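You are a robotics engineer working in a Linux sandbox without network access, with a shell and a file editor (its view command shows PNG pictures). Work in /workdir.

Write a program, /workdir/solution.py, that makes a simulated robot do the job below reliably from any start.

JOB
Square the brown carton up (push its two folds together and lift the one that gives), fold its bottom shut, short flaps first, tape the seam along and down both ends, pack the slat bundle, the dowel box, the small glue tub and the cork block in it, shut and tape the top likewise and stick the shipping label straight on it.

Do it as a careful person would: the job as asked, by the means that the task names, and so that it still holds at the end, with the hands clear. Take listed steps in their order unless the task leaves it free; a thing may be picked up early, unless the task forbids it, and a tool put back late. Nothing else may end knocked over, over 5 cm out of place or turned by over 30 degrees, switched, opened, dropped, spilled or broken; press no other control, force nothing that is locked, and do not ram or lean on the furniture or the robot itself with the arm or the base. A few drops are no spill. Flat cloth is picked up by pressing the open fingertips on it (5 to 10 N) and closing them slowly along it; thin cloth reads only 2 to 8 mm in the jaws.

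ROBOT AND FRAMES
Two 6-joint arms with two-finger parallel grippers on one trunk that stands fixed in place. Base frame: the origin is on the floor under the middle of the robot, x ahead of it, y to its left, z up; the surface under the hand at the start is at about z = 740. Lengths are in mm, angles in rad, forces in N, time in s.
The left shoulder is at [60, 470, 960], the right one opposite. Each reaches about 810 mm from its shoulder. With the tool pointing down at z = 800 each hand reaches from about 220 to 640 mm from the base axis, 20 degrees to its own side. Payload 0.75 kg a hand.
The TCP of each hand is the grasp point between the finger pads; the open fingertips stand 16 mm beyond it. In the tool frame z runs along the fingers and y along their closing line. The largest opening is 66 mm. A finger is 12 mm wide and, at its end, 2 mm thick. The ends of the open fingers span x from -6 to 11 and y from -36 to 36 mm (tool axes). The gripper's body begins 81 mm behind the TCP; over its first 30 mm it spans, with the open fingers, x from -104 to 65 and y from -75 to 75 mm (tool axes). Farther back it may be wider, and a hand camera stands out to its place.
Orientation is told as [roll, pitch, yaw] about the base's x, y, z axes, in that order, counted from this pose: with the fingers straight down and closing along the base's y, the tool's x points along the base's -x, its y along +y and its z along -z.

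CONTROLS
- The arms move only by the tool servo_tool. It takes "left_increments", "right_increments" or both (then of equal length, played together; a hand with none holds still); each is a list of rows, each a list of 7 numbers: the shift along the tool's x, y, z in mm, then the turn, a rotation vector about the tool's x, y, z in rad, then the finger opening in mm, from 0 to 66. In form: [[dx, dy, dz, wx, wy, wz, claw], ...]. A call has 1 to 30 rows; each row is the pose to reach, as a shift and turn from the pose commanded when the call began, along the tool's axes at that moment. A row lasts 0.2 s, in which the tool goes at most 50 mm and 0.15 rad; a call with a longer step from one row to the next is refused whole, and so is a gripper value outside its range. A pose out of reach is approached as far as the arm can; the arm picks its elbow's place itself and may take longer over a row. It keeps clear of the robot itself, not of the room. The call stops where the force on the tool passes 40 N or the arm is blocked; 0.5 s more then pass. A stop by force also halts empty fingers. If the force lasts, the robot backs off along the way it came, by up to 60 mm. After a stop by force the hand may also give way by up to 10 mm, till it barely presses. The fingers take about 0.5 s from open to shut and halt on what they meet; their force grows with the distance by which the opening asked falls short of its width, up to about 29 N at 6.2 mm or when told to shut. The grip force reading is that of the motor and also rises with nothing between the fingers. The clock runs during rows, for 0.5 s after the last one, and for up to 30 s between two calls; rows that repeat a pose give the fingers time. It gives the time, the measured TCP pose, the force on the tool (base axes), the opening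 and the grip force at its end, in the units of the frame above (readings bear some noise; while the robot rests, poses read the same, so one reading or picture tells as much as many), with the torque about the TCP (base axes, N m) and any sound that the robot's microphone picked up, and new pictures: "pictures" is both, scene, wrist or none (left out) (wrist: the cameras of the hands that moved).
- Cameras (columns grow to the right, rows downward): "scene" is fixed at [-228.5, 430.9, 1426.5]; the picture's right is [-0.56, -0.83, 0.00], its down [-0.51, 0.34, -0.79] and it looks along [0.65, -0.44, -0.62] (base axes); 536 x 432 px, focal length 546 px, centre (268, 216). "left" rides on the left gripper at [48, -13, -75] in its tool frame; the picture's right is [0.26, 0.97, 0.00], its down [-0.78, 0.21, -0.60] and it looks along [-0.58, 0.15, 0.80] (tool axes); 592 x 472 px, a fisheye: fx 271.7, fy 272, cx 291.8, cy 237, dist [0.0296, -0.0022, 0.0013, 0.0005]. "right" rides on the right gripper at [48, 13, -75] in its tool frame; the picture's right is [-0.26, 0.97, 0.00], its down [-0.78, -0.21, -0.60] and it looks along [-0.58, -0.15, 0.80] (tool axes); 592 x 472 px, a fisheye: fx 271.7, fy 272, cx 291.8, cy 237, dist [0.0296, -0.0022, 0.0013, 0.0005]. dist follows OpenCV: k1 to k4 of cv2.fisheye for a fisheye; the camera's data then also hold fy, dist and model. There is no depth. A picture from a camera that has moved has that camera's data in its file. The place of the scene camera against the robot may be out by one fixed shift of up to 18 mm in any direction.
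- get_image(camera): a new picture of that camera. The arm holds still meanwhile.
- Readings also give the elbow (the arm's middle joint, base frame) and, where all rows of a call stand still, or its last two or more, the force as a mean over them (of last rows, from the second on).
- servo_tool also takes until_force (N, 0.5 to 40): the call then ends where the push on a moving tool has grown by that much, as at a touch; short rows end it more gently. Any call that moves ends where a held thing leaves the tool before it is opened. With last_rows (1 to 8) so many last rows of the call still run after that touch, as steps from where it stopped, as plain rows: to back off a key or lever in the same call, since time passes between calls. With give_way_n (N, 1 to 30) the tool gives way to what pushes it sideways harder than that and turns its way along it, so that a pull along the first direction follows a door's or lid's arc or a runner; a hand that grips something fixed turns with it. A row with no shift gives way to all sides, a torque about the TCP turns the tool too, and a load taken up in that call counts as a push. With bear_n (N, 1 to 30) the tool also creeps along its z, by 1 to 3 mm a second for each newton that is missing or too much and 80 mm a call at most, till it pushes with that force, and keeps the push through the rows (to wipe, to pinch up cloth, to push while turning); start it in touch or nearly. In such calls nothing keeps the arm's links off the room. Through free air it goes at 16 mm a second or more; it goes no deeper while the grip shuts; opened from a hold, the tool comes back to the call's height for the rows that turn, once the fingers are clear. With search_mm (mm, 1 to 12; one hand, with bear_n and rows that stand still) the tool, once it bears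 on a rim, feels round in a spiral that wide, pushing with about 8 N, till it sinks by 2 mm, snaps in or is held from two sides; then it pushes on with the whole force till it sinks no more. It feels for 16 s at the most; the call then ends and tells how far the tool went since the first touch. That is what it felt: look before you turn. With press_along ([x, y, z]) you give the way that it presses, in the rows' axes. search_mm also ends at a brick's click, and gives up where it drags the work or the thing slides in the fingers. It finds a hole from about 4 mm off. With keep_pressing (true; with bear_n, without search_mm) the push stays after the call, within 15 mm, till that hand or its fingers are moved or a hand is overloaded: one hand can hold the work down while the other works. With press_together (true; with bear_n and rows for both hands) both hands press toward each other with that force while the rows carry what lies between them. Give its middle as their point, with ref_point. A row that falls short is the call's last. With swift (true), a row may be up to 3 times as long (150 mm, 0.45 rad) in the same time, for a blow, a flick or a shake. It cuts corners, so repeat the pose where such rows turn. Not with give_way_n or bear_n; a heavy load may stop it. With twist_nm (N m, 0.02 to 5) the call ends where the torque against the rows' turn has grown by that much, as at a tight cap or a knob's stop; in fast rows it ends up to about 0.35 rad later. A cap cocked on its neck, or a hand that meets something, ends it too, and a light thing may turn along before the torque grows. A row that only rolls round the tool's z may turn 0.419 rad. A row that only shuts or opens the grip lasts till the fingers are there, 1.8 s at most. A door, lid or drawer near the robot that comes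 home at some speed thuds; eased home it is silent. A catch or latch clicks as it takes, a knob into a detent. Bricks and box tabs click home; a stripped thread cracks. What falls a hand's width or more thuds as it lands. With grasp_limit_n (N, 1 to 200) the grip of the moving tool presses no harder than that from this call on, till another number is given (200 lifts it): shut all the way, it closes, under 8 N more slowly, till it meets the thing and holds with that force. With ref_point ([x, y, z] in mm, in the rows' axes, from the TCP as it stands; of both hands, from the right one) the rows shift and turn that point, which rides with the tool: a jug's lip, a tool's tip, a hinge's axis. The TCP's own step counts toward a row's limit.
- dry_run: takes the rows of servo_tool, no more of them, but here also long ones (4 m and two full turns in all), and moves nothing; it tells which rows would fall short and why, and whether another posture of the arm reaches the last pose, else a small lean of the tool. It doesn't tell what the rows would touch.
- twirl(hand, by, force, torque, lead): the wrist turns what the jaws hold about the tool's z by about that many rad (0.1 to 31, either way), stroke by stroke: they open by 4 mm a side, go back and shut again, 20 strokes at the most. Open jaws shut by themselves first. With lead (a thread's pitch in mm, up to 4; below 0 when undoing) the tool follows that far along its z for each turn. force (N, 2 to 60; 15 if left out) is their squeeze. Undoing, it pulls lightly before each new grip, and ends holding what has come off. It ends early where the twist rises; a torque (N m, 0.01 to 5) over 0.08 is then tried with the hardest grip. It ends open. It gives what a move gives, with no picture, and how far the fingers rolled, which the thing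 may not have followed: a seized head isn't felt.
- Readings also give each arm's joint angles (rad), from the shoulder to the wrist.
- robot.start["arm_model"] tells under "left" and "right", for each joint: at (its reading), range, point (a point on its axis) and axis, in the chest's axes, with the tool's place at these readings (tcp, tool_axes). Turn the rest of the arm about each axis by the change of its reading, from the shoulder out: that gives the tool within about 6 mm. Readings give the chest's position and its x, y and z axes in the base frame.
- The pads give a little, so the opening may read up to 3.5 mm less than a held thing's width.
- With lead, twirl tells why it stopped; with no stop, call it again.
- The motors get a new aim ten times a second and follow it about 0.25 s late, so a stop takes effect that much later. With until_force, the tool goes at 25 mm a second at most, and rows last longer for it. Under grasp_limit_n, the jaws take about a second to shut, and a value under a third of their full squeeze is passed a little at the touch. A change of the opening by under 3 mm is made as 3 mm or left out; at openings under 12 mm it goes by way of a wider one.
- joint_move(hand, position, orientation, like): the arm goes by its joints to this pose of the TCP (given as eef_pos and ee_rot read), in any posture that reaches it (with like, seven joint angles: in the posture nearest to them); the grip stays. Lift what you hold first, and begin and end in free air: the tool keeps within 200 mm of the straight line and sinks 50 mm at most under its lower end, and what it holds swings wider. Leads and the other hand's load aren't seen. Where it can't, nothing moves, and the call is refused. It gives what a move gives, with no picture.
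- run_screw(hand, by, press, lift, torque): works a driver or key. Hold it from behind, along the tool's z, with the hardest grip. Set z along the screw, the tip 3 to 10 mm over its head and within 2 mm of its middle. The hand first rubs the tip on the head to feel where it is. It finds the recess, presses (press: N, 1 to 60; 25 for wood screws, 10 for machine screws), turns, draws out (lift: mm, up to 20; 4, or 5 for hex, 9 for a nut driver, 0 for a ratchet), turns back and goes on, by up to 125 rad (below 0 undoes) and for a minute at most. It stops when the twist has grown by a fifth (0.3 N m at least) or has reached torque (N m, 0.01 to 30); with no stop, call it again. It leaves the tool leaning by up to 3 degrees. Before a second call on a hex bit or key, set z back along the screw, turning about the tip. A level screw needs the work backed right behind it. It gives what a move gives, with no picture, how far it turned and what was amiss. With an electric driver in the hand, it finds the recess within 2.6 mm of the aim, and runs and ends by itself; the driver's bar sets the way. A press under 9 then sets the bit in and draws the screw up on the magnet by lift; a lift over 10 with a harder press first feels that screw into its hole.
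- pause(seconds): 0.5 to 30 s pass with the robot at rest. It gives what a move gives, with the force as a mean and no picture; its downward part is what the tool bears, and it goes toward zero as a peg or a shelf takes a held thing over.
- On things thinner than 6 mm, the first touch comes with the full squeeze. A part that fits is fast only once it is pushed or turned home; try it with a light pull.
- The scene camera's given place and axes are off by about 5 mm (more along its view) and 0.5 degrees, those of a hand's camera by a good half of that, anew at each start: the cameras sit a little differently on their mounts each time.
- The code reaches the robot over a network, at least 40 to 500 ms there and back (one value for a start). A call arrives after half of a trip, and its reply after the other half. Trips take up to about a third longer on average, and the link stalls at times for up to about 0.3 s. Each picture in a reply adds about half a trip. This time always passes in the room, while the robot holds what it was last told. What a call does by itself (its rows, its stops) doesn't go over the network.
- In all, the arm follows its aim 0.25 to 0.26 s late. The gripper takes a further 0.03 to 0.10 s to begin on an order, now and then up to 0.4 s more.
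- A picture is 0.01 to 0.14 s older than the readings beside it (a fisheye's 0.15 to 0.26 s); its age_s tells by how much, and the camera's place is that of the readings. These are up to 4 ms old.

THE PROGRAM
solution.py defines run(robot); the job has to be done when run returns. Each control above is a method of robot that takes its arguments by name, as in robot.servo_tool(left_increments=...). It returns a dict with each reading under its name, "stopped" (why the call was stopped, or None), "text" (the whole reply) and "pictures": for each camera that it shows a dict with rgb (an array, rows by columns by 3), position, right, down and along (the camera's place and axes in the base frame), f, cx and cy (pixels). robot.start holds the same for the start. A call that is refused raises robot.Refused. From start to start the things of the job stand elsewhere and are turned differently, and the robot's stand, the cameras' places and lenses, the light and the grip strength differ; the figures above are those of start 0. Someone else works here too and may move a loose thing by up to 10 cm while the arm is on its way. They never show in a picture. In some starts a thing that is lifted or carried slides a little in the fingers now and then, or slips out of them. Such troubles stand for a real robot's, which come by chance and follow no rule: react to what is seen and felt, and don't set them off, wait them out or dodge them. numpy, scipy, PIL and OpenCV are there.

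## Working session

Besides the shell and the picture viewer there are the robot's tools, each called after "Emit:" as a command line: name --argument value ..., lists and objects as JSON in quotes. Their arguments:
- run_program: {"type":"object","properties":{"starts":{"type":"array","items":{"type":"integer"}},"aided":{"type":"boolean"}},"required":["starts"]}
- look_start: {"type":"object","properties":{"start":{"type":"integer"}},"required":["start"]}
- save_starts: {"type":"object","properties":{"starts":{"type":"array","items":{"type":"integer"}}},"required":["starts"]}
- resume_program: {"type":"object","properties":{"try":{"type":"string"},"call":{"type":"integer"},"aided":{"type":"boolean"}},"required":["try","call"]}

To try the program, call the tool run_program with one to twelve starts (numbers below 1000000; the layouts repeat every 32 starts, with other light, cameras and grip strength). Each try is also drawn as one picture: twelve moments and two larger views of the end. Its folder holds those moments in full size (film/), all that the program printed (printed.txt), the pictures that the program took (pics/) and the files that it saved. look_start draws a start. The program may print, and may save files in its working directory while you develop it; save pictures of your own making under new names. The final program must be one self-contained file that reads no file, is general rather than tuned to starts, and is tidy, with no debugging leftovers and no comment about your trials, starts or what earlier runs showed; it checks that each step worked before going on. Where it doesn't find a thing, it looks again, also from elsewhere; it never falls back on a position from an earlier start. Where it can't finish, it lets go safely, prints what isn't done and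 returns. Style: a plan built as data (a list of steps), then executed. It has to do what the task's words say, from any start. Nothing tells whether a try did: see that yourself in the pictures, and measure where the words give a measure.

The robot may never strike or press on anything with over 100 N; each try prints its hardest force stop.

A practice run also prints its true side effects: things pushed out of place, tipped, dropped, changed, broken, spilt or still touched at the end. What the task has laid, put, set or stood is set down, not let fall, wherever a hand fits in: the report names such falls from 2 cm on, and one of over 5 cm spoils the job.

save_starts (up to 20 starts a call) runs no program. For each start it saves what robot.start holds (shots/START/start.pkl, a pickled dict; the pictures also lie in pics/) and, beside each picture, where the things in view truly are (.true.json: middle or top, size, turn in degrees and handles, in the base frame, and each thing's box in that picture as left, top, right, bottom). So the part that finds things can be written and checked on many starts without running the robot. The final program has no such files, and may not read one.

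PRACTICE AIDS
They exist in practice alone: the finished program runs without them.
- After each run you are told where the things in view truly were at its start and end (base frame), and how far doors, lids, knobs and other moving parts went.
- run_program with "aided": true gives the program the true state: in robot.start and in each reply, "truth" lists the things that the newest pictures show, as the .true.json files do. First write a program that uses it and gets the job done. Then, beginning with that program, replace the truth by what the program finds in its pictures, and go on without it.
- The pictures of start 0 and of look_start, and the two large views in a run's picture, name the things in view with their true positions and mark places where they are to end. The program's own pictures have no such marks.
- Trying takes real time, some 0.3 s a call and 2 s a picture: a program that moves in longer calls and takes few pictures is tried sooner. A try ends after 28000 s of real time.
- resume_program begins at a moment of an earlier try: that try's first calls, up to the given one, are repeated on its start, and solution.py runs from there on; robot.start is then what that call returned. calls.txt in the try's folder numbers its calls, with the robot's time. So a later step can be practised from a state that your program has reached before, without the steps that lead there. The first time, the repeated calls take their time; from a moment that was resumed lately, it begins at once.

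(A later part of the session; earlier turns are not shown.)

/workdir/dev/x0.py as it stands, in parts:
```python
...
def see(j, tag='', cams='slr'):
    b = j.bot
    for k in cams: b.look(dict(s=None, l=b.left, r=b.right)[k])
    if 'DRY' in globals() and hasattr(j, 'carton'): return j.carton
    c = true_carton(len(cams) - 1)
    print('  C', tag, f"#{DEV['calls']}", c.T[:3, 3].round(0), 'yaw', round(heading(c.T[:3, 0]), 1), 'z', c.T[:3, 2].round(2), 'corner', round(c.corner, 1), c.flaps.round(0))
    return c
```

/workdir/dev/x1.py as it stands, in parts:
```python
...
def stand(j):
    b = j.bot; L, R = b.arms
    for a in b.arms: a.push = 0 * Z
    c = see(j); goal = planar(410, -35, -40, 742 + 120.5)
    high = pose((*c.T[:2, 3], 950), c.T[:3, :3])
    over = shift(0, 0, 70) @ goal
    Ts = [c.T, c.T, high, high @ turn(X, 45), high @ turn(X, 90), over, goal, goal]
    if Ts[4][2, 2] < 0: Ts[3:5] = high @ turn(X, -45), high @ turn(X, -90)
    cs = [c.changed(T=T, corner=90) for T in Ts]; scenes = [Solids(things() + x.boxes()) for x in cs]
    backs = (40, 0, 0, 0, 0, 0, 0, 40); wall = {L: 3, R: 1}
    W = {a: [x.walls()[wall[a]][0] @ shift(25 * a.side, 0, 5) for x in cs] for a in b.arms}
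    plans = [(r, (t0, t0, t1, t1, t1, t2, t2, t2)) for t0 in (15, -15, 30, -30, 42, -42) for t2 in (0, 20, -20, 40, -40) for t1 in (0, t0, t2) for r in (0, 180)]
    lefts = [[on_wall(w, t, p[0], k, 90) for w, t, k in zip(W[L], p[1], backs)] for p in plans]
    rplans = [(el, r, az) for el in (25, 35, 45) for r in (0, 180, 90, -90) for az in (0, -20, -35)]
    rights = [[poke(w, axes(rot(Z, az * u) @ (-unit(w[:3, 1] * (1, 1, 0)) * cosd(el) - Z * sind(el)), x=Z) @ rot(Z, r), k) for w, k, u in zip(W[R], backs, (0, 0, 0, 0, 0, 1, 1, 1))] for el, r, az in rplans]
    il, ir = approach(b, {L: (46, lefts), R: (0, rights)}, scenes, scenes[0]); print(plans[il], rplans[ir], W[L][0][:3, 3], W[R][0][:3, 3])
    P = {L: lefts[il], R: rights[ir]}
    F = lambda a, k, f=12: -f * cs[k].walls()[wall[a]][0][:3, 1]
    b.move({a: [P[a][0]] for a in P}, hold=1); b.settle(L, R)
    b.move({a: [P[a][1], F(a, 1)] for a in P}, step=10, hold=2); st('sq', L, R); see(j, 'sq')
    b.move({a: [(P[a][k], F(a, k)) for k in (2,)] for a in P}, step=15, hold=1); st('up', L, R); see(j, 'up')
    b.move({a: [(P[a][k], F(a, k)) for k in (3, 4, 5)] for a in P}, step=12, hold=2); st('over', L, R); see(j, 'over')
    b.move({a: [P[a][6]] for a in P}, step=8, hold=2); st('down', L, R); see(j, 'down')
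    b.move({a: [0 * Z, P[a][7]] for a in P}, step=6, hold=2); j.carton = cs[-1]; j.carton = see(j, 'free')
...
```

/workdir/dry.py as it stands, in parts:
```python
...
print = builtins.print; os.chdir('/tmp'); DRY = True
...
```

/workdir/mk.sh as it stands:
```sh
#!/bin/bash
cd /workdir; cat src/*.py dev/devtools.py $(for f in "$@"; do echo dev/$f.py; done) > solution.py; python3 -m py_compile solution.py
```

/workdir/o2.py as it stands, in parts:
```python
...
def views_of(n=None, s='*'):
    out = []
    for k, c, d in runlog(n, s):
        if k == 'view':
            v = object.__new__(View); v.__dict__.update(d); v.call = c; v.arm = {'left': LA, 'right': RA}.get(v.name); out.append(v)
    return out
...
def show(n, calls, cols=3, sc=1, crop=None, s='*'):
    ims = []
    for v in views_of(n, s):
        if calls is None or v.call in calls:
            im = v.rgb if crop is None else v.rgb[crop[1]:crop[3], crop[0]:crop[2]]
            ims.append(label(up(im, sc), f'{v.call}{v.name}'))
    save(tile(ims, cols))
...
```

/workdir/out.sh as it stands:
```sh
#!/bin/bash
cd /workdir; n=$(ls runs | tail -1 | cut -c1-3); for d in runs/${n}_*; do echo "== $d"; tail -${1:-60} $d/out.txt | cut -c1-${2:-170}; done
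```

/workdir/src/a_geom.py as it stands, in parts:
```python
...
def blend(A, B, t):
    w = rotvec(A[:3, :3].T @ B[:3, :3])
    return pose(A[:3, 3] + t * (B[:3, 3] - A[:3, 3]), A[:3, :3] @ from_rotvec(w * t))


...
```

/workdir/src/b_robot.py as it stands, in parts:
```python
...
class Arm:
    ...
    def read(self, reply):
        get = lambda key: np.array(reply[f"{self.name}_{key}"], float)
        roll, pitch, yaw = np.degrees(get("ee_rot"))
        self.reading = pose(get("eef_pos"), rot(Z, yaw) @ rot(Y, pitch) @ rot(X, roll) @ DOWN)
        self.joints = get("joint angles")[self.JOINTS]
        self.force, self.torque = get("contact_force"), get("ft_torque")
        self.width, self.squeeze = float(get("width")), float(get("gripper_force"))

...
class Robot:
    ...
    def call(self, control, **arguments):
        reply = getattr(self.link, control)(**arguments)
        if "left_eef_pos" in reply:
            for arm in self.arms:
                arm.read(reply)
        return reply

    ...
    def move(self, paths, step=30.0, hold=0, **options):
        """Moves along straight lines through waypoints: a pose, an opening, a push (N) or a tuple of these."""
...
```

```bash
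cd /workdir && ./out.sh 70 200; rm -f v/a.png; python3 -c "
exec(open('o2.py').read()); show(None,[v.call for v in views_of() if v.name=='scene'][1:],5,.8,(100,20,480,330))"
```

```text
== runs/035_start15
restored 033_start15/ck_113.9_439.pkl more 0.2
  C  #65 [437. -68. 820.] yaw -88.8 z [-1.   -0.02  0.  ] corner 82.2 [ 0.  0.  0.  0.  0. -0.  0.  0.]
  pick -2.4 {'left': (92, array([ 0.39,  1.08,  1.25, -1.65, -1.66, -0.76])), 'right': (5, array([ 0.13,  0.56,  1.97,  1.39,  1.16, -2.47]))}
   why left ease 14 ball [473. 210. 781.  12.] [ -20.  -64. -112.] 29
   why left ease 8 ball [474. 170. 781.  12.] [ -20.  -64. -112.] 29
   why left ease 25 ball [521. 105. 984.  15.] [ 52.   9. -78.] 43
   why left ease 12 ball [519. 105. 912.  15.] [ 52.   9. -78.] 43
   why left ease 15 ball [450. 104. 863.  15.] [ 52.  -9. -78.] 43
   why left ease 64 ball [174. 196. 938.  34.] [   0.    0. -200.] 68
   why left ease 53 ball [174. 196. 868.  34.] [   0.    0. -200.] -2
   why left ease 42 ball [174. 196. 868.  34.] [   0.    0. -160.] -2
   why right ease 59 ball [ 429. -332.  838.   15.] [ 52.   9. -78.] 23
   why right ease 58 ball [ 428. -292.  838.   15.] [ 52.   9. -78.] 23
   why right ease 62 ball [ 417. -277. 1035.   12.] [-15.  20. -93.] 84
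   why right ease 63 ball [ 449. -268. 1095.   21.] [ -77.    7. -112.] 72
   why right ease 63 ball [ 460. -268. 1079.   21.] [ -77.    7. -112.] 66
   why right ease 47 ball [ 478. -197.  997.   12.] [-15.  64. -93.] 31
   why right ease 33 ball [ 478. -197.  927.   12.] [-15.  64. -93.] 31
   why right ease 23 ball [ 565. -222.  860.   15.] [ 52.   9. -78.] 45
FAILURE stand no wayTraceback (most recent call last):
  File "<string>", line 2, in <module>
    exec(open('o2.py').read()); show(None,[v.call for v in views_of() if v.name=='scene'][1:],5,.8,(100,20,480,330))
                                ~~~~^^^^^^^^^^^^^^^^^^^^^^^^^^^^^^^^^^^^^^^^^^^^^^^^^^^^^^^^^^^^^^^^^^^^^^^^^^^^^^^^
  File "<string>", line 53, in show
  File "<string>", line 15, in tile
ValueError: max() iterable argument is empty
```

View /workdir/v/a.png

```text
The path /workdir/v/a.png does not exist. Please provide a valid path.
```

```bash
cd /workdir && sed -i 's/planar(410, -35, -40,/planar(420, -55, -45,/' dev/x1.py && ./mk.sh x0 x1; python3 dry.py 33 more | grep -v '  C' | head -12
```

```text
  pick 7.6 {'left': (98, array([ 0.39,  1.08,  1.25, -1.65, -1.66, -0.76])), 'right': (5, array([ 0.13,  0.56,  1.97,  1.39,  1.16, -2.47]))}
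(0, (-30, -30, -30, -30, -30, 20, 20, 20)) (25, 180, -35) [430.14  41.41 844.84] [ 434.78 -178.55  845.13]
ok stand 38.0
```

Emit:
resume_program --try "033_start15" --call 62 --aided true

```text
start 15: the program ran to its end; ended at 152 s after 33 calls; force stops 0; side effects: none; picture: runs/036_start15/film.png
truly, at the start (base frame, mm): brown carton middle [433.0, 75.0, 742.0], turned -90.0 degrees; slat bundle middle [451.0, 364.0, 755.0], turned -178.0 degrees; brown carton inside top [393.0, 75.0, 818.0], turned -90.0 degrees; dowel box middle [431.0, 476.0, 757.0], turned 71.0 degrees; small glue tub middle [609.0, 54.0, 757.0], turned 3.0 degrees; cork block middle [610.0, 206.0, 754.0], turned 98.0 degrees; shipping label middle [493.0, -445.0, 815.0], turned -90.0 degrees; brown carton back bottom flap middle [349.0, -75.0, 751.0], turned to 0.0 degrees (shut 90.0, open 0.0); brown carton back wall middle [433.0, -75.0, 751.0], turned to 178.0 degrees (shut 90.0, open 0.0); brown carton left wall middle [433.0, 110.0, 748.0], turned to 2.0 degrees (shut 90.0, open 0.0); brown carton left top flap middle [513.0, 110.0, 748.0], turned to 0.0 degrees (shut 90.0, open 0.0); brown carton left bottom flap middle [353.0, 110.0, 748.0], turned to 0.0 degrees (shut 90.0, open 0.0); brown carton front bottom flap middle [349.0, 75.0, 742.0], turned to 0.0 degrees (shut 90.0, open 0.0); brown carton back top flap middle [517.0, -75.0, 751.0], turned to 0.0 degrees (shut 90.0, open 0.0); brown carton front top flap middle [517.0, 75.0, 742.0], turned to 0.0 degrees (shut 90.0, open 0.0); red tape gun middle [462.0, -291.0, 769.0], turned 10.0 degrees
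truly, at the end (base frame, mm): brown carton middle [385.0, 16.0, 742.0], turned -82.0 degrees; slat bundle middle [451.0, 364.0, 755.0], turned -178.0 degrees; brown carton inside top [346.0, 11.0, 818.0], turned -82.0 degrees; dowel box middle [431.0, 476.0, 757.0], turned 71.0 degrees; small glue tub middle [609.0, 54.0, 757.0], turned 3.0 degrees; cork block middle [610.0, 206.0, 754.0], turned 98.0 degrees; shipping label middle [493.0, -445.0, 815.0], turned -90.0 degrees; brown carton left bottom flap middle [298.0, 68.0, 803.0], turned to -0.0 degrees (shut 90.0, open 0.0); brown carton left wall middle [377.0, 79.0, 803.0], turned to 50.5 degrees (shut 90.0, open 0.0); brown carton right top flap middle [486.0, -132.0, 800.0], turned to -0.8 degrees (shut 90.0, open 0.0); brown carton back top flap middle [481.0, -67.0, 860.0], turned to 1.6 degrees (shut 90.0, open 0.0); brown carton front bottom flap middle [302.0, 5.0, 742.0], turned to 0.3 degrees (shut 90.0, open 0.0); brown carton left top flap middle [456.0, 90.0, 803.0], turned to -0.0 degrees (shut 90.0, open 0.0); brown carton right wall middle [407.0, -142.0, 800.0], turned to 50.5 degrees (shut 90.0, open 0.0); brown carton back wall middle [398.0, -79.0, 861.0], turned to 129.5 degrees (shut 90.0, open 0.0); red tape gun middle [462.0, -291.0, 769.0], turned 10.0 degrees
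truly, parts that move: brown carton back bottom flap turns from 90 (shut) to 0 (open) degrees: 0 at the start, 0 to 1.5 on the way, 1.5 at the end; brown carton back wall turns from 90 (shut) to 0 (open) degrees: 178 at the start, 97.8 to 178 on the way, 129.5 at the end; brown carton left wall turns from 90 (shut) to 0 (open) degrees: 2 at the start, 2 to 82.2 on the way, 50.5 at the end; brown carton left top flap turns from 90 (shut) to 0 (open) degrees: 0 at the start, 0 to 0 on the way, -0 at the end; brown carton left bottom flap turns from 90 (shut) to 0 (open) degrees: 0 at the start, 0 to 0 on the way, -0 at the end; brown carton front bottom flap turns from 90 (shut) to 0 (open) degrees: 0 at the start, 0 to 0.3 on the way, 0.3 at the end; brown carton back top flap turns from 90 (shut) to 0 (open) degrees: 0 at the start, 0 to 3.3 on the way, 1.6 at the end; brown carton front top flap turns from 90 (shut) to 0 (open) degrees: 0 at the start, 0 to 1.3 on the way, 1.3 at the end
```

```bash
cd /workdir && ./out.sh 70 200; rm -f v/a.png; python3 -c "
exec(open('o2.py').read()); show(None,[v.call for v in views_of() if v.name=='scene'][1:],5,.8,(100,20,480,330))"
```

```text
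== runs/036_start15
restored 033_start15/ck_113.9_439.pkl more 0.2
  C  #65 [437. -68. 820.] yaw -88.8 z [-1.   -0.02  0.  ] corner 82.2 [ 0.  0.  0.  0.  0. -0.  0.  0.]
  pick 7.6 {'left': (98, array([ 0.39,  1.08,  1.25, -1.65, -1.66, -0.76])), 'right': (5, array([ 0.13,  0.56,  1.97,  1.39,  1.16, -2.47]))}
(0, (-30, -30, -30, -30, -30, 20, 20, 20)) (25, 180, -35) [430.14  41.41 844.84] [ 434.78 -178.55  845.13]
sq #76 l [419.  43. 844.] err [-18.1 -18.9  -0.8] [ 0.2  0.2 -2.1] F [-7.  6.  4.] w 46.5 0.0
sq #76 r [ 423. -180.  852.] err [-12.4  18.9   0. ] [-0.   0.2  2.5] F [-5. -3.  3.] w 0.0 24.2
  C sq #79 [419. -78. 865.] yaw -89.6 z [-1.   -0.01  0.  ] corner 48.8 [ 0.  0.  0.  0.  0. -0.  0.  0.]
up #80 l [417.  41. 972.] err [-20.4 -20.9  -2.4] [ 0.1  0.2 -2.2] F [ 2. -1. -4.] w 46.5 0.0
up #80 r [ 420. -178.  983.] err [-15.6  20.7   1.3] [0.8 0.2 2.8] F [-1. -1. -5.] w 0.0 24.4
  C up #83 [415. -51. 817.] yaw -91.9 z [-1.    0.03 -0.  ] corner 71.3 [ 0.  0.  0. -0.  0. -0.  0. -0.]
over #84 l [353.  56. 947.] err [7.2 0.9 4.1] [-0.4 -0.7  0.8] F [-1.  0. -5.] w 46.5 0.1
over #84 r [488. -98. 945.] err [-35.1  36.2   0.3] [0.2 0.9 5.4] F [-9. -3.  1.] w 0.0 24.6
  C over #87 [415. -51. 817.] yaw -91.9 z [-1.    0.03 -0.  ] corner 71.3 [ 0.  0.  0. -0.  0. -0.  0. -0.]
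down #88 l [351.  54. 878.] err [ 5.7 -0.6  5.1] [-0.8 -0.7  0.3] F [-4.  4.  3.] w 46.5 0.0
down #88 r [492. -99. 876.] err [-30.3  35.5   1.5] [0.3 0.4 5. ] F [2. 0. 3.] w 0.0 24.1
  C down #91 [394. -41. 800.] yaw -82.8 z [-0.99 -0.13  0.  ] corner 46.0 [ 2.  0.  0. -0.  3. -1.  1. -0.]
  C free #95 [392. -36. 804.] yaw -82.3 z [-0.99 -0.13  0.  ] corner 50.5 [ 2.  0.  0. -0.  2. -1.  1. -0.]
CK stand call 95 t=152
```

View /workdir/v/a.png

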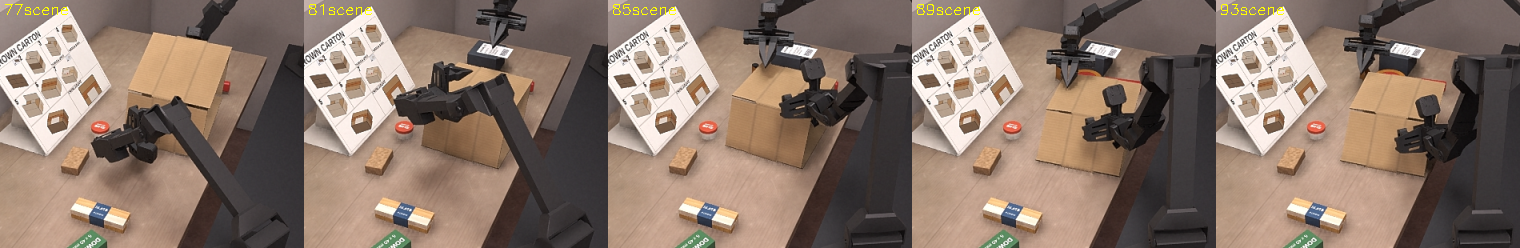

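```bash
cd /workdir && python3 - <<'E'
s=open('/workdir/dev/x1.py').read()
a=s.index("    b.move({a: [P[a][1], F(a, 1)]"); c=s.index("def run")
s=s[:a]+'''    see(j, 'pre')
    def both(tag): print(tag, [((a.now - a.aim)[:3, 3].round(0)) for a in b.arms], end=' '); see(j, '', 'sr')
    for k in (.7, .85, 1):
        b.move({a: [blend(P[a][0], P[a][1], k)] for a in P}, step=4, hold=2); both(k)
    for f in (1.5, 3, 4.5, 6):
        b.move({a: [F(a, 1, f)] for a in P}, hold=1); both(f); b.call('pause', seconds=3); both('wait')
'''+s[c:]
open('/workdir/dev/x4.py','w').write(s)
E
./mk.sh x0 x4; python3 dry.py 33 more | tail -1 | cut -c1-100
```

```text
ok stand 29.6
```

Emit:
resume_program --try "033_start15" --call 62 --aided true

```text
start 15: the program ran to its end; ended at 160 s after 50 calls; force stops 0; side effects: pk carton right is still touched; pk carton left is still touched; picture: runs/037_start15/film.png
truly, at the start (base frame, mm): brown carton middle [433.0, 75.0, 742.0], turned -90.0 degrees; slat bundle middle [451.0, 364.0, 755.0], turned -178.0 degrees; brown carton inside top [393.0, 75.0, 818.0], turned -90.0 degrees; dowel box middle [431.0, 476.0, 757.0], turned 71.0 degrees; small glue tub middle [609.0, 54.0, 757.0], turned 3.0 degrees; cork block middle [610.0, 206.0, 754.0], turned 98.0 degrees; shipping label middle [493.0, -445.0, 815.0], turned -90.0 degrees; brown carton back bottom flap middle [349.0, -75.0, 751.0], turned to 0.0 degrees (shut 90.0, open 0.0); brown carton back wall middle [433.0, -75.0, 751.0], turned to 178.0 degrees (shut 90.0, open 0.0); brown carton left wall middle [433.0, 110.0, 748.0], turned to 2.0 degrees (shut 90.0, open 0.0); brown carton left top flap middle [513.0, 110.0, 748.0], turned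 to 0.0 degrees (shut 90.0, open 0.0); brown carton left bottom flap middle [353.0, 110.0, 748.0], turned to 0.0 degrees (shut 90.0, open 0.0); brown carton front bottom flap middle [349.0, 75.0, 742.0], turned to 0.0 degrees (shut 90.0, open 0.0); brown carton back top flap middle [517.0, -75.0, 751.0], turned to 0.0 degrees (shut 90.0, open 0.0); brown carton front top flap middle [517.0, 75.0, 742.0], turned to 0.0 degrees (shut 90.0, open 0.0); red tape gun middle [462.0, -291.0, 769.0], turned 10.0 degrees
truly, at the end (base frame, mm): brown carton middle [437.0, -64.0, 742.0], turned -90.0 degrees; slat bundle middle [451.0, 364.0, 755.0], turned -178.0 degrees; dowel box middle [431.0, 476.0, 757.0], turned 71.0 degrees; small glue tub middle [609.0, 54.0, 757.0], turned 3.0 degrees; cork block middle [610.0, 206.0, 754.0], turned 98.0 degrees; shipping label middle [493.0, -445.0, 815.0], turned -90.0 degrees; brown carton left wall middle [438.0, 48.0, 819.0], turned to 89.7 degrees (shut 90.0, open 0.0); brown carton right wall middle [437.0, -176.0, 819.0], turned to 89.7 degrees (shut 90.0, open 0.0); brown carton left bottom flap middle [358.0, 48.0, 819.0], turned to 0.0 degrees (shut 90.0, open 0.0); brown carton left top flap middle [518.0, 47.0, 819.0], turned to 0.0 degrees (shut 90.0, open 0.0); brown carton right bottom flap middle [357.0, -176.0, 818.0], turned to 0.2 degrees (shut 90.0, open 0.0); brown carton right top flap middle [517.0, -176.0, 818.0], turned to -0.0 degrees (shut 90.0, open 0.0); red tape gun middle [462.0, -291.0, 769.0], turned 10.0 degrees; brown carton back wall middle [437.0, -64.0, 895.0], turned to 90.3 degrees (shut 90.0, open 0.0); brown carton back bottom flap middle [354.0, -64.0, 895.0], turned to 0.0 degrees (shut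 90.0, open 0.0); brown carton back top flap middle [521.0, -65.0, 895.0], turned to 0.0 degrees (shut 90.0, open 0.0)
truly, parts that move: brown carton back bottom flap turns from 90 (shut) to 0 (open) degrees: 0 at the start, 0 to 0 on the way, 0 at the end; brown carton back wall turns from 90 (shut) to 0 (open) degrees: 178 at the start, 90.3 to 178 on the way, 90.3 at the end; brown carton left wall turns from 90 (shut) to 0 (open) degrees: 2 at the start, 2 to 89.7 on the way, 89.7 at the end; brown carton left top flap turns from 90 (shut) to 0 (open) degrees: 0 at the start, 0 to 0 on the way, 0 at the end; brown carton left bottom flap turns from 90 (shut) to 0 (open) degrees: 0 at the start, 0 to 0 on the way, 0 at the end; brown carton front bottom flap turns from 90 (shut) to 0 (open) degrees: 0 at the start, 0 to 0.3 on the way, 0.3 at the end; brown carton back top flap turns from 90 (shut) to 0 (open) degrees: 0 at the start, 0 to 0 on the way, 0 at the end; brown carton front top flap turns from 90 (shut) to 0 (open) degrees: 0 at the start, 0 to 0.4 on the way, 0.4 at the end
```

```bash
cd /workdir && ./out.sh 70 150; rm -f v/a.png; python3 -c "
exec(open('o2.py').read()); show(None,[v.call for v in views_of() if v.name=='right'][2::2],3,.8)"
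```

```text
== runs/037_start15
restored 033_start15/ck_113.9_439.pkl more 0.2
  C  #65 [437. -68. 820.] yaw -88.8 z [-1.   -0.02  0.  ] corner 82.2 [ 0.  0.  0.  0.  0. -0.  0.  0.]
  pick 7.6 {'left': (98, array([ 0.39,  1.08,  1.25, -1.65, -1.66, -0.76])), 'right': (5, array([ 0.13,  0.56,  1.97,  1.39,  1.16, -2.47]))}
(0, (-30, -30, -30, -30, -30, 20, 20, 20)) (25, 180, -35) [430.14  41.41 844.84] [ 434.78 -178.55  845.13]
  C pre #79 [438. -69. 820.] yaw -88.8 z [-1.   -0.02 -0.  ] corner 82.2 [ 0.  0.  0.  0.  0. -0.  0.  0.]
0.7 [array([-1.,  1.,  1.]), array([-1., -0., -0.])]   C  #82 [438. -69. 820.] yaw -88.8 z [-1.   -0.02 -0.  ] corner 82.2 [ 0.  0.  0.  0.  0. -0.  0
0.85 [array([-1.,  1., -0.]), array([-1., -1., -1.])]   C  #85 [437. -68. 820.] yaw -88.8 z [-1.   -0.02  0.  ] corner 82.2 [ 0.  0.  0.  0.  0. -0.  
1 [array([-2.,  2., -0.]), array([ 1., -2., -2.])]   C  #88 [437. -67. 820.] yaw -89.1 z [-1.   -0.02  0.  ] corner 82.4 [ 0.  0.  0.  0.  0. -0.  0. 
1.5 [array([-0.,  2.,  0.]), array([ 2., -2., -2.])]   C  #91 [438. -68. 820.] yaw -89.6 z [-1.   -0.01 -0.  ] corner 84.2 [ 0.  0.  0.  0.  0. -0.  0
wait [array([0., 2., 0.]), array([ 2., -2., -2.])]   C  #94 [438. -68. 821.] yaw -89.8 z [-1. -0.  0.] corner 85.3 [ 0.  0.  0.  0.  0. -0.  0.  0.]
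3 [array([0., 1., 0.]), array([ 2., -1., -2.])]   C  #97 [438. -69. 820.] yaw -90.0 z [-1. -0. -0.] corner 86.8 [ 0.  0.  0.  0.  0. -0.  0.  0.]
wait [array([ 0.,  1., -0.]), array([ 2., -1., -2.])]   C  #100 [438. -68. 821.] yaw -90.0 z [-1. -0. -0.] corner 87.0 [ 0.  0.  0.  0.  0. -0.  0.  0
4.5 [array([ 0.,  1., -0.]), array([ 1., -1., -2.])]   C  #103 [437. -69. 821.] yaw -90.2 z [-1.  0.  0.] corner 89.7 [ 0.  0.  0.  0.  0. -0.  0.  0.
wait [array([ 0.,  1., -0.]), array([ 1., -1., -2.])]   C  #106 [437. -69. 821.] yaw -90.2 z [-1.  0.  0.] corner 89.7 [ 0.  0.  0.  0.  0. -0.  0.  0
6 [array([ 0.,  1., -0.]), array([ 1., -1., -2.])]   C  #109 [437. -69. 821.] yaw -90.2 z [-1.  0.  0.] corner 89.7 [ 0.  0.  0.  0.  0. -0.  0.  0.]
wait [array([ 0.,  1., -0.]), array([ 1., -1., -2.])]   C  #112 [437. -69. 821.] yaw -90.2 z [-1.  0.  0.] corner 89.7 [ 0.  0.  0.  0.  0. -0.  0.  0
CK stand call 112 t=160
```

View /workdir/v/a.png

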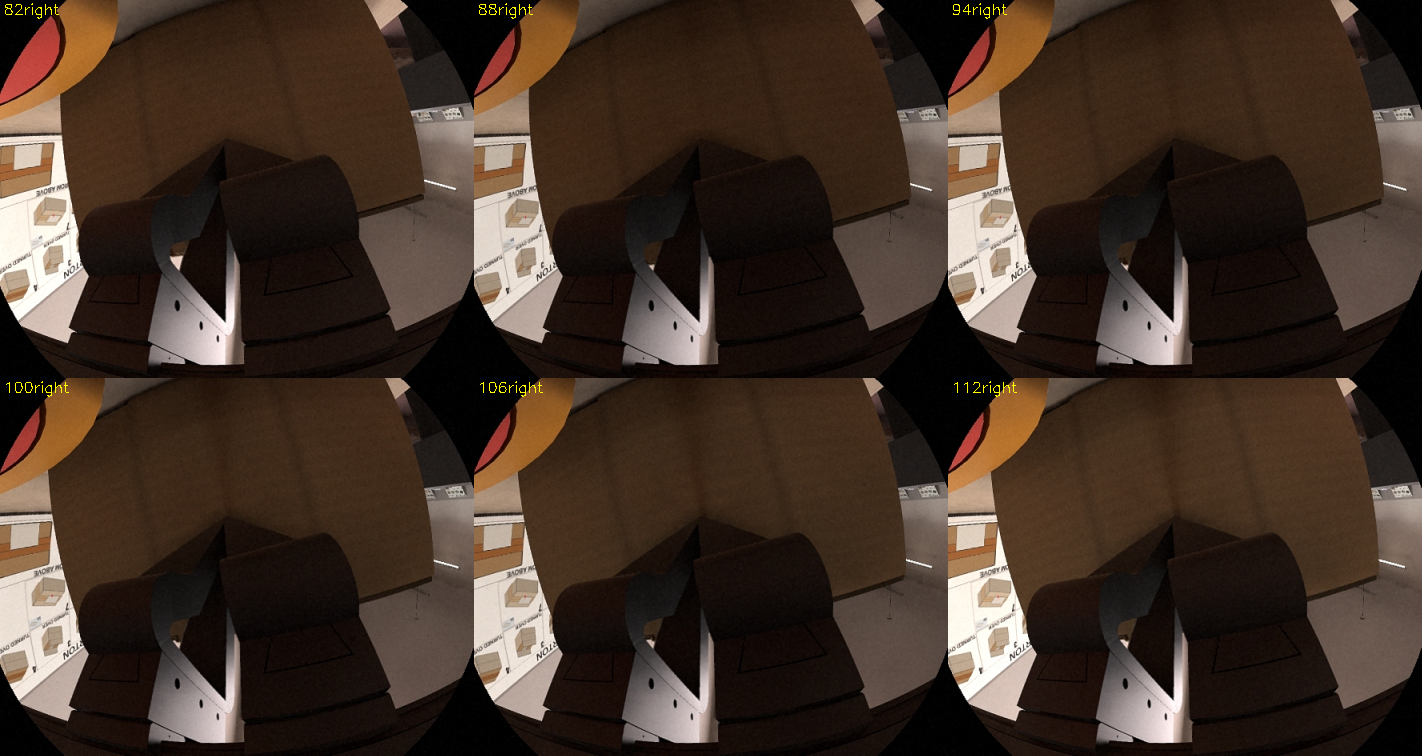

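```bash
cd /workdir && python3 - <<'E'
s=open('/workdir/dev/x1.py').read()
s=s.replace("f=12:","f=6:").replace("b.move({a: [P[a][1], F(a, 1)] for a in P}, step=10, hold=2)","b.move({a: [P[a][1]] + [F(a, 1, f) for f in np.linspace(0, 6, 25)] for a in P}, step=6, hold=2)").replace("see(j, 'up')","see(j, 'up', 'sr'); b.call('pause', seconds=5); see(j, 'wait', 'sr')")
open('/workdir/dev/x1.py','w').write(s)
E
./mk.sh x0 x1; python3 dry.py 33 more | tail -1 | cut -c1-100
```

```text
ok stand 42.4
```

Emit:
resume_program --try "033_start15" --call 62 --aided true

```text
start 15: the program ran to its end; ended at 163 s after 36 calls; force stops 0; side effects: pk carton back top is still touched; pk carton right top is still touched; picture: runs/038_start15/film.png
truly, at the start (base frame, mm): brown carton middle [433.0, 75.0, 742.0], turned -90.0 degrees; slat bundle middle [451.0, 364.0, 755.0], turned -178.0 degrees; brown carton inside top [393.0, 75.0, 818.0], turned -90.0 degrees; dowel box middle [431.0, 476.0, 757.0], turned 71.0 degrees; small glue tub middle [609.0, 54.0, 757.0], turned 3.0 degrees; cork block middle [610.0, 206.0, 754.0], turned 98.0 degrees; shipping label middle [493.0, -445.0, 815.0], turned -90.0 degrees; brown carton back bottom flap middle [349.0, -75.0, 751.0], turned to 0.0 degrees (shut 90.0, open 0.0); brown carton back wall middle [433.0, -75.0, 751.0], turned to 178.0 degrees (shut 90.0, open 0.0); brown carton left wall middle [433.0, 110.0, 748.0], turned to 2.0 degrees (shut 90.0, open 0.0); brown carton left top flap middle [513.0, 110.0, 748.0], turned to 0.0 degrees (shut 90.0, open 0.0); brown carton left bottom flap middle [353.0, 110.0, 748.0], turned to 0.0 degrees (shut 90.0, open 0.0); brown carton front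 bottom flap middle [349.0, 75.0, 742.0], turned to 0.0 degrees (shut 90.0, open 0.0); brown carton back top flap middle [517.0, -75.0, 751.0], turned to 0.0 degrees (shut 90.0, open 0.0); brown carton front top flap middle [517.0, 75.0, 742.0], turned to 0.0 degrees (shut 90.0, open 0.0); red tape gun middle [462.0, -291.0, 769.0], turned 10.0 degrees
truly, at the end (base frame, mm): brown carton middle [429.0, -73.0, 779.0], turned -85.0 degrees; slat bundle middle [451.0, 364.0, 755.0], turned -178.0 degrees; brown carton inside top [418.0, -74.0, 865.0], turned -85.0 degrees; dowel box middle [431.0, 476.0, 757.0], turned 71.0 degrees; small glue tub middle [609.0, 54.0, 757.0], turned 3.0 degrees; cork block middle [610.0, 206.0, 754.0], turned 98.0 degrees; shipping label middle [493.0, -445.0, 815.0], turned -90.0 degrees; brown carton back top flap middle [557.0, -151.0, 866.0], turned to 2.5 degrees (shut 90.0, open 0.0); brown carton back wall middle [479.0, -158.0, 896.0], turned to 126.7 degrees (shut 90.0, open 0.0); brown carton left bottom flap middle [369.0, -11.0, 865.0], turned to 0.0 degrees (shut 90.0, open 0.0); brown carton right wall middle [464.0, -227.0, 837.0], turned to 53.3 degrees (shut 90.0, open 0.0); brown carton left wall middle [444.0, -4.0, 838.0], turned to 53.3 degrees (shut 90.0, open 0.0); brown carton back bottom flap middle [400.0, -165.0, 924.0], turned to 0.1 degrees (shut 90.0, open 0.0); brown carton front top flap middle [508.0, -66.0, 753.0], turned to 3.0 degrees (shut 90.0, open 0.0); red tape gun middle [462.0, -291.0, 769.0], turned 10.0 degrees; brown carton front bottom flap middle [351.0, -80.0, 807.0], turned to 0.2 degrees (shut 90.0, open 0.0)
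truly, parts that move: brown carton back bottom flap turns from 90 (shut) to 0 (open) degrees: 0 at the start, 0 to 0.1 on the way, 0.1 at the end; brown carton back wall turns from 90 (shut) to 0 (open) degrees: 178 at the start, 90.2 to 178 on the way, 126.7 at the end; brown carton left wall turns from 90 (shut) to 0 (open) degrees: 2 at the start, 2 to 89.8 on the way, 53.3 at the end; brown carton left top flap turns from 90 (shut) to 0 (open) degrees: 0 at the start, 0 to 0 on the way, 0 at the end; brown carton left bottom flap turns from 90 (shut) to 0 (open) degrees: 0 at the start, 0 to 0 on the way, 0 at the end; brown carton front bottom flap turns from 90 (shut) to 0 (open) degrees: 0 at the start, 0 to 0.3 on the way, 0.2 at the end; brown carton back top flap turns from 90 (shut) to 0 (open) degrees: 0 at the start, 0 to 2.5 on the way, 2.5 at the end; brown carton front top flap turns from 90 (shut) to 0 (open) degrees: 0 at the start, 0 to 4.6 on the way, 3 at the end
```

```bash
cd /workdir && ./out.sh 70 150; rm -f v/a.png; python3 -c "
exec(open('o2.py').read()); show(None,[v.call for v in views_of() if v.name=='scene'][2:],5,.8,(100,20,480,330))"
```

```text
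== runs/038_start15
restored 033_start15/ck_113.9_439.pkl more 0.2
  C  #65 [437. -68. 820.] yaw -88.8 z [-1.   -0.02  0.  ] corner 82.2 [ 0.  0.  0.  0.  0. -0.  0.  0.]
  pick 7.6 {'left': (98, array([ 0.39,  1.08,  1.25, -1.65, -1.66, -0.76])), 'right': (5, array([ 0.13,  0.56,  1.97,  1.39,  1.16, -2.47]))}
(0, (-30, -30, -30, -30, -30, 20, 20, 20)) (25, 180, -35) [430.14  41.41 844.84] [ 434.78 -178.55  845.13]
sq #77 l [439.  63. 844.] err [ 1.5  1.4 -0.9] [0.1 0.3 0.2] F [-3. 10.  3.] w 46.5 0.1
sq #77 r [ 436. -199.  850.] err [ 1.3  0.1 -2. ] [-0.1  0.2 -0.3] F [-4. -7.  2.] w 0.0 24.4
  C sq #80 [436. -69. 821.] yaw -90.7 z [-1.    0.01  0.  ] corner 89.8 [ 0.  0.  0.  0.  0. -0.  0.  0.]
up #81 l [425.  51. 974.] err [-13.1 -10.9  -1.1] [ 0.1  0.3 -1.5] F [-2.  1. -4.] w 46.5 0.0
up #81 r [ 428. -187.  982.] err [-7.  11.8  0.4] [0.2 0.  1.4] F [ 0. -1. -4.] w 0.0 24.5
  C up #83 [431. -82. 820.] yaw -89.0 z [-1.   -0.02 -0.  ] corner 82.2 [ 0.  0.  0.  0.  0. -0.  0.  0.]
  C wait #86 [431. -82. 820.] yaw -89.0 z [-1.   -0.02 -0.  ] corner 82.2 [ 0.  0.  0.  0.  0. -0.  0.  0.]
over #87 l [349.  55. 944.] err [ 3.4 -0.2  1.4] [-0.4 -0.4  0.1] F [-0.  1. -5.] w 46.5 0.0
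over #87 r [ 506. -116.  944.] err [-17.   18.2  -0.1] [0.1 0.6 2.7] F [-9. -4.  1.] w 0.0 24.1
  C over #90 [431. -82. 820.] yaw -89.0 z [-1.   -0.02  0.  ] corner 82.2 [ 0.  0.  0.  0.  0. -0.  0.  0.]
down #91 l [349.  56. 875.] err [3.9 0.9 2.1] [-0.4 -0.2  0.6] F [-2.  4.  5.] w 46.5 0.1
down #91 r [ 521. -122.  907.] err [-1.7 11.9 32.3] [ 2.3 -2.   0.8] F [ 0. -5. 24.] w 0.0 24.3
  C down #94 [437. -87. 823.] yaw -89.1 z [-1.   -0.02  0.08] corner 78.4 [ 0.  0.  0.  0.  2. -1.  5.  0.]
  C free #98 [ 454. -120.  839.] yaw -84.7 z [-0.94 -0.09  0.34] corner 53.3 [ 0.  0.  0.  0.  2. -1.  3.  0.]
CK stand call 98 t=163
```

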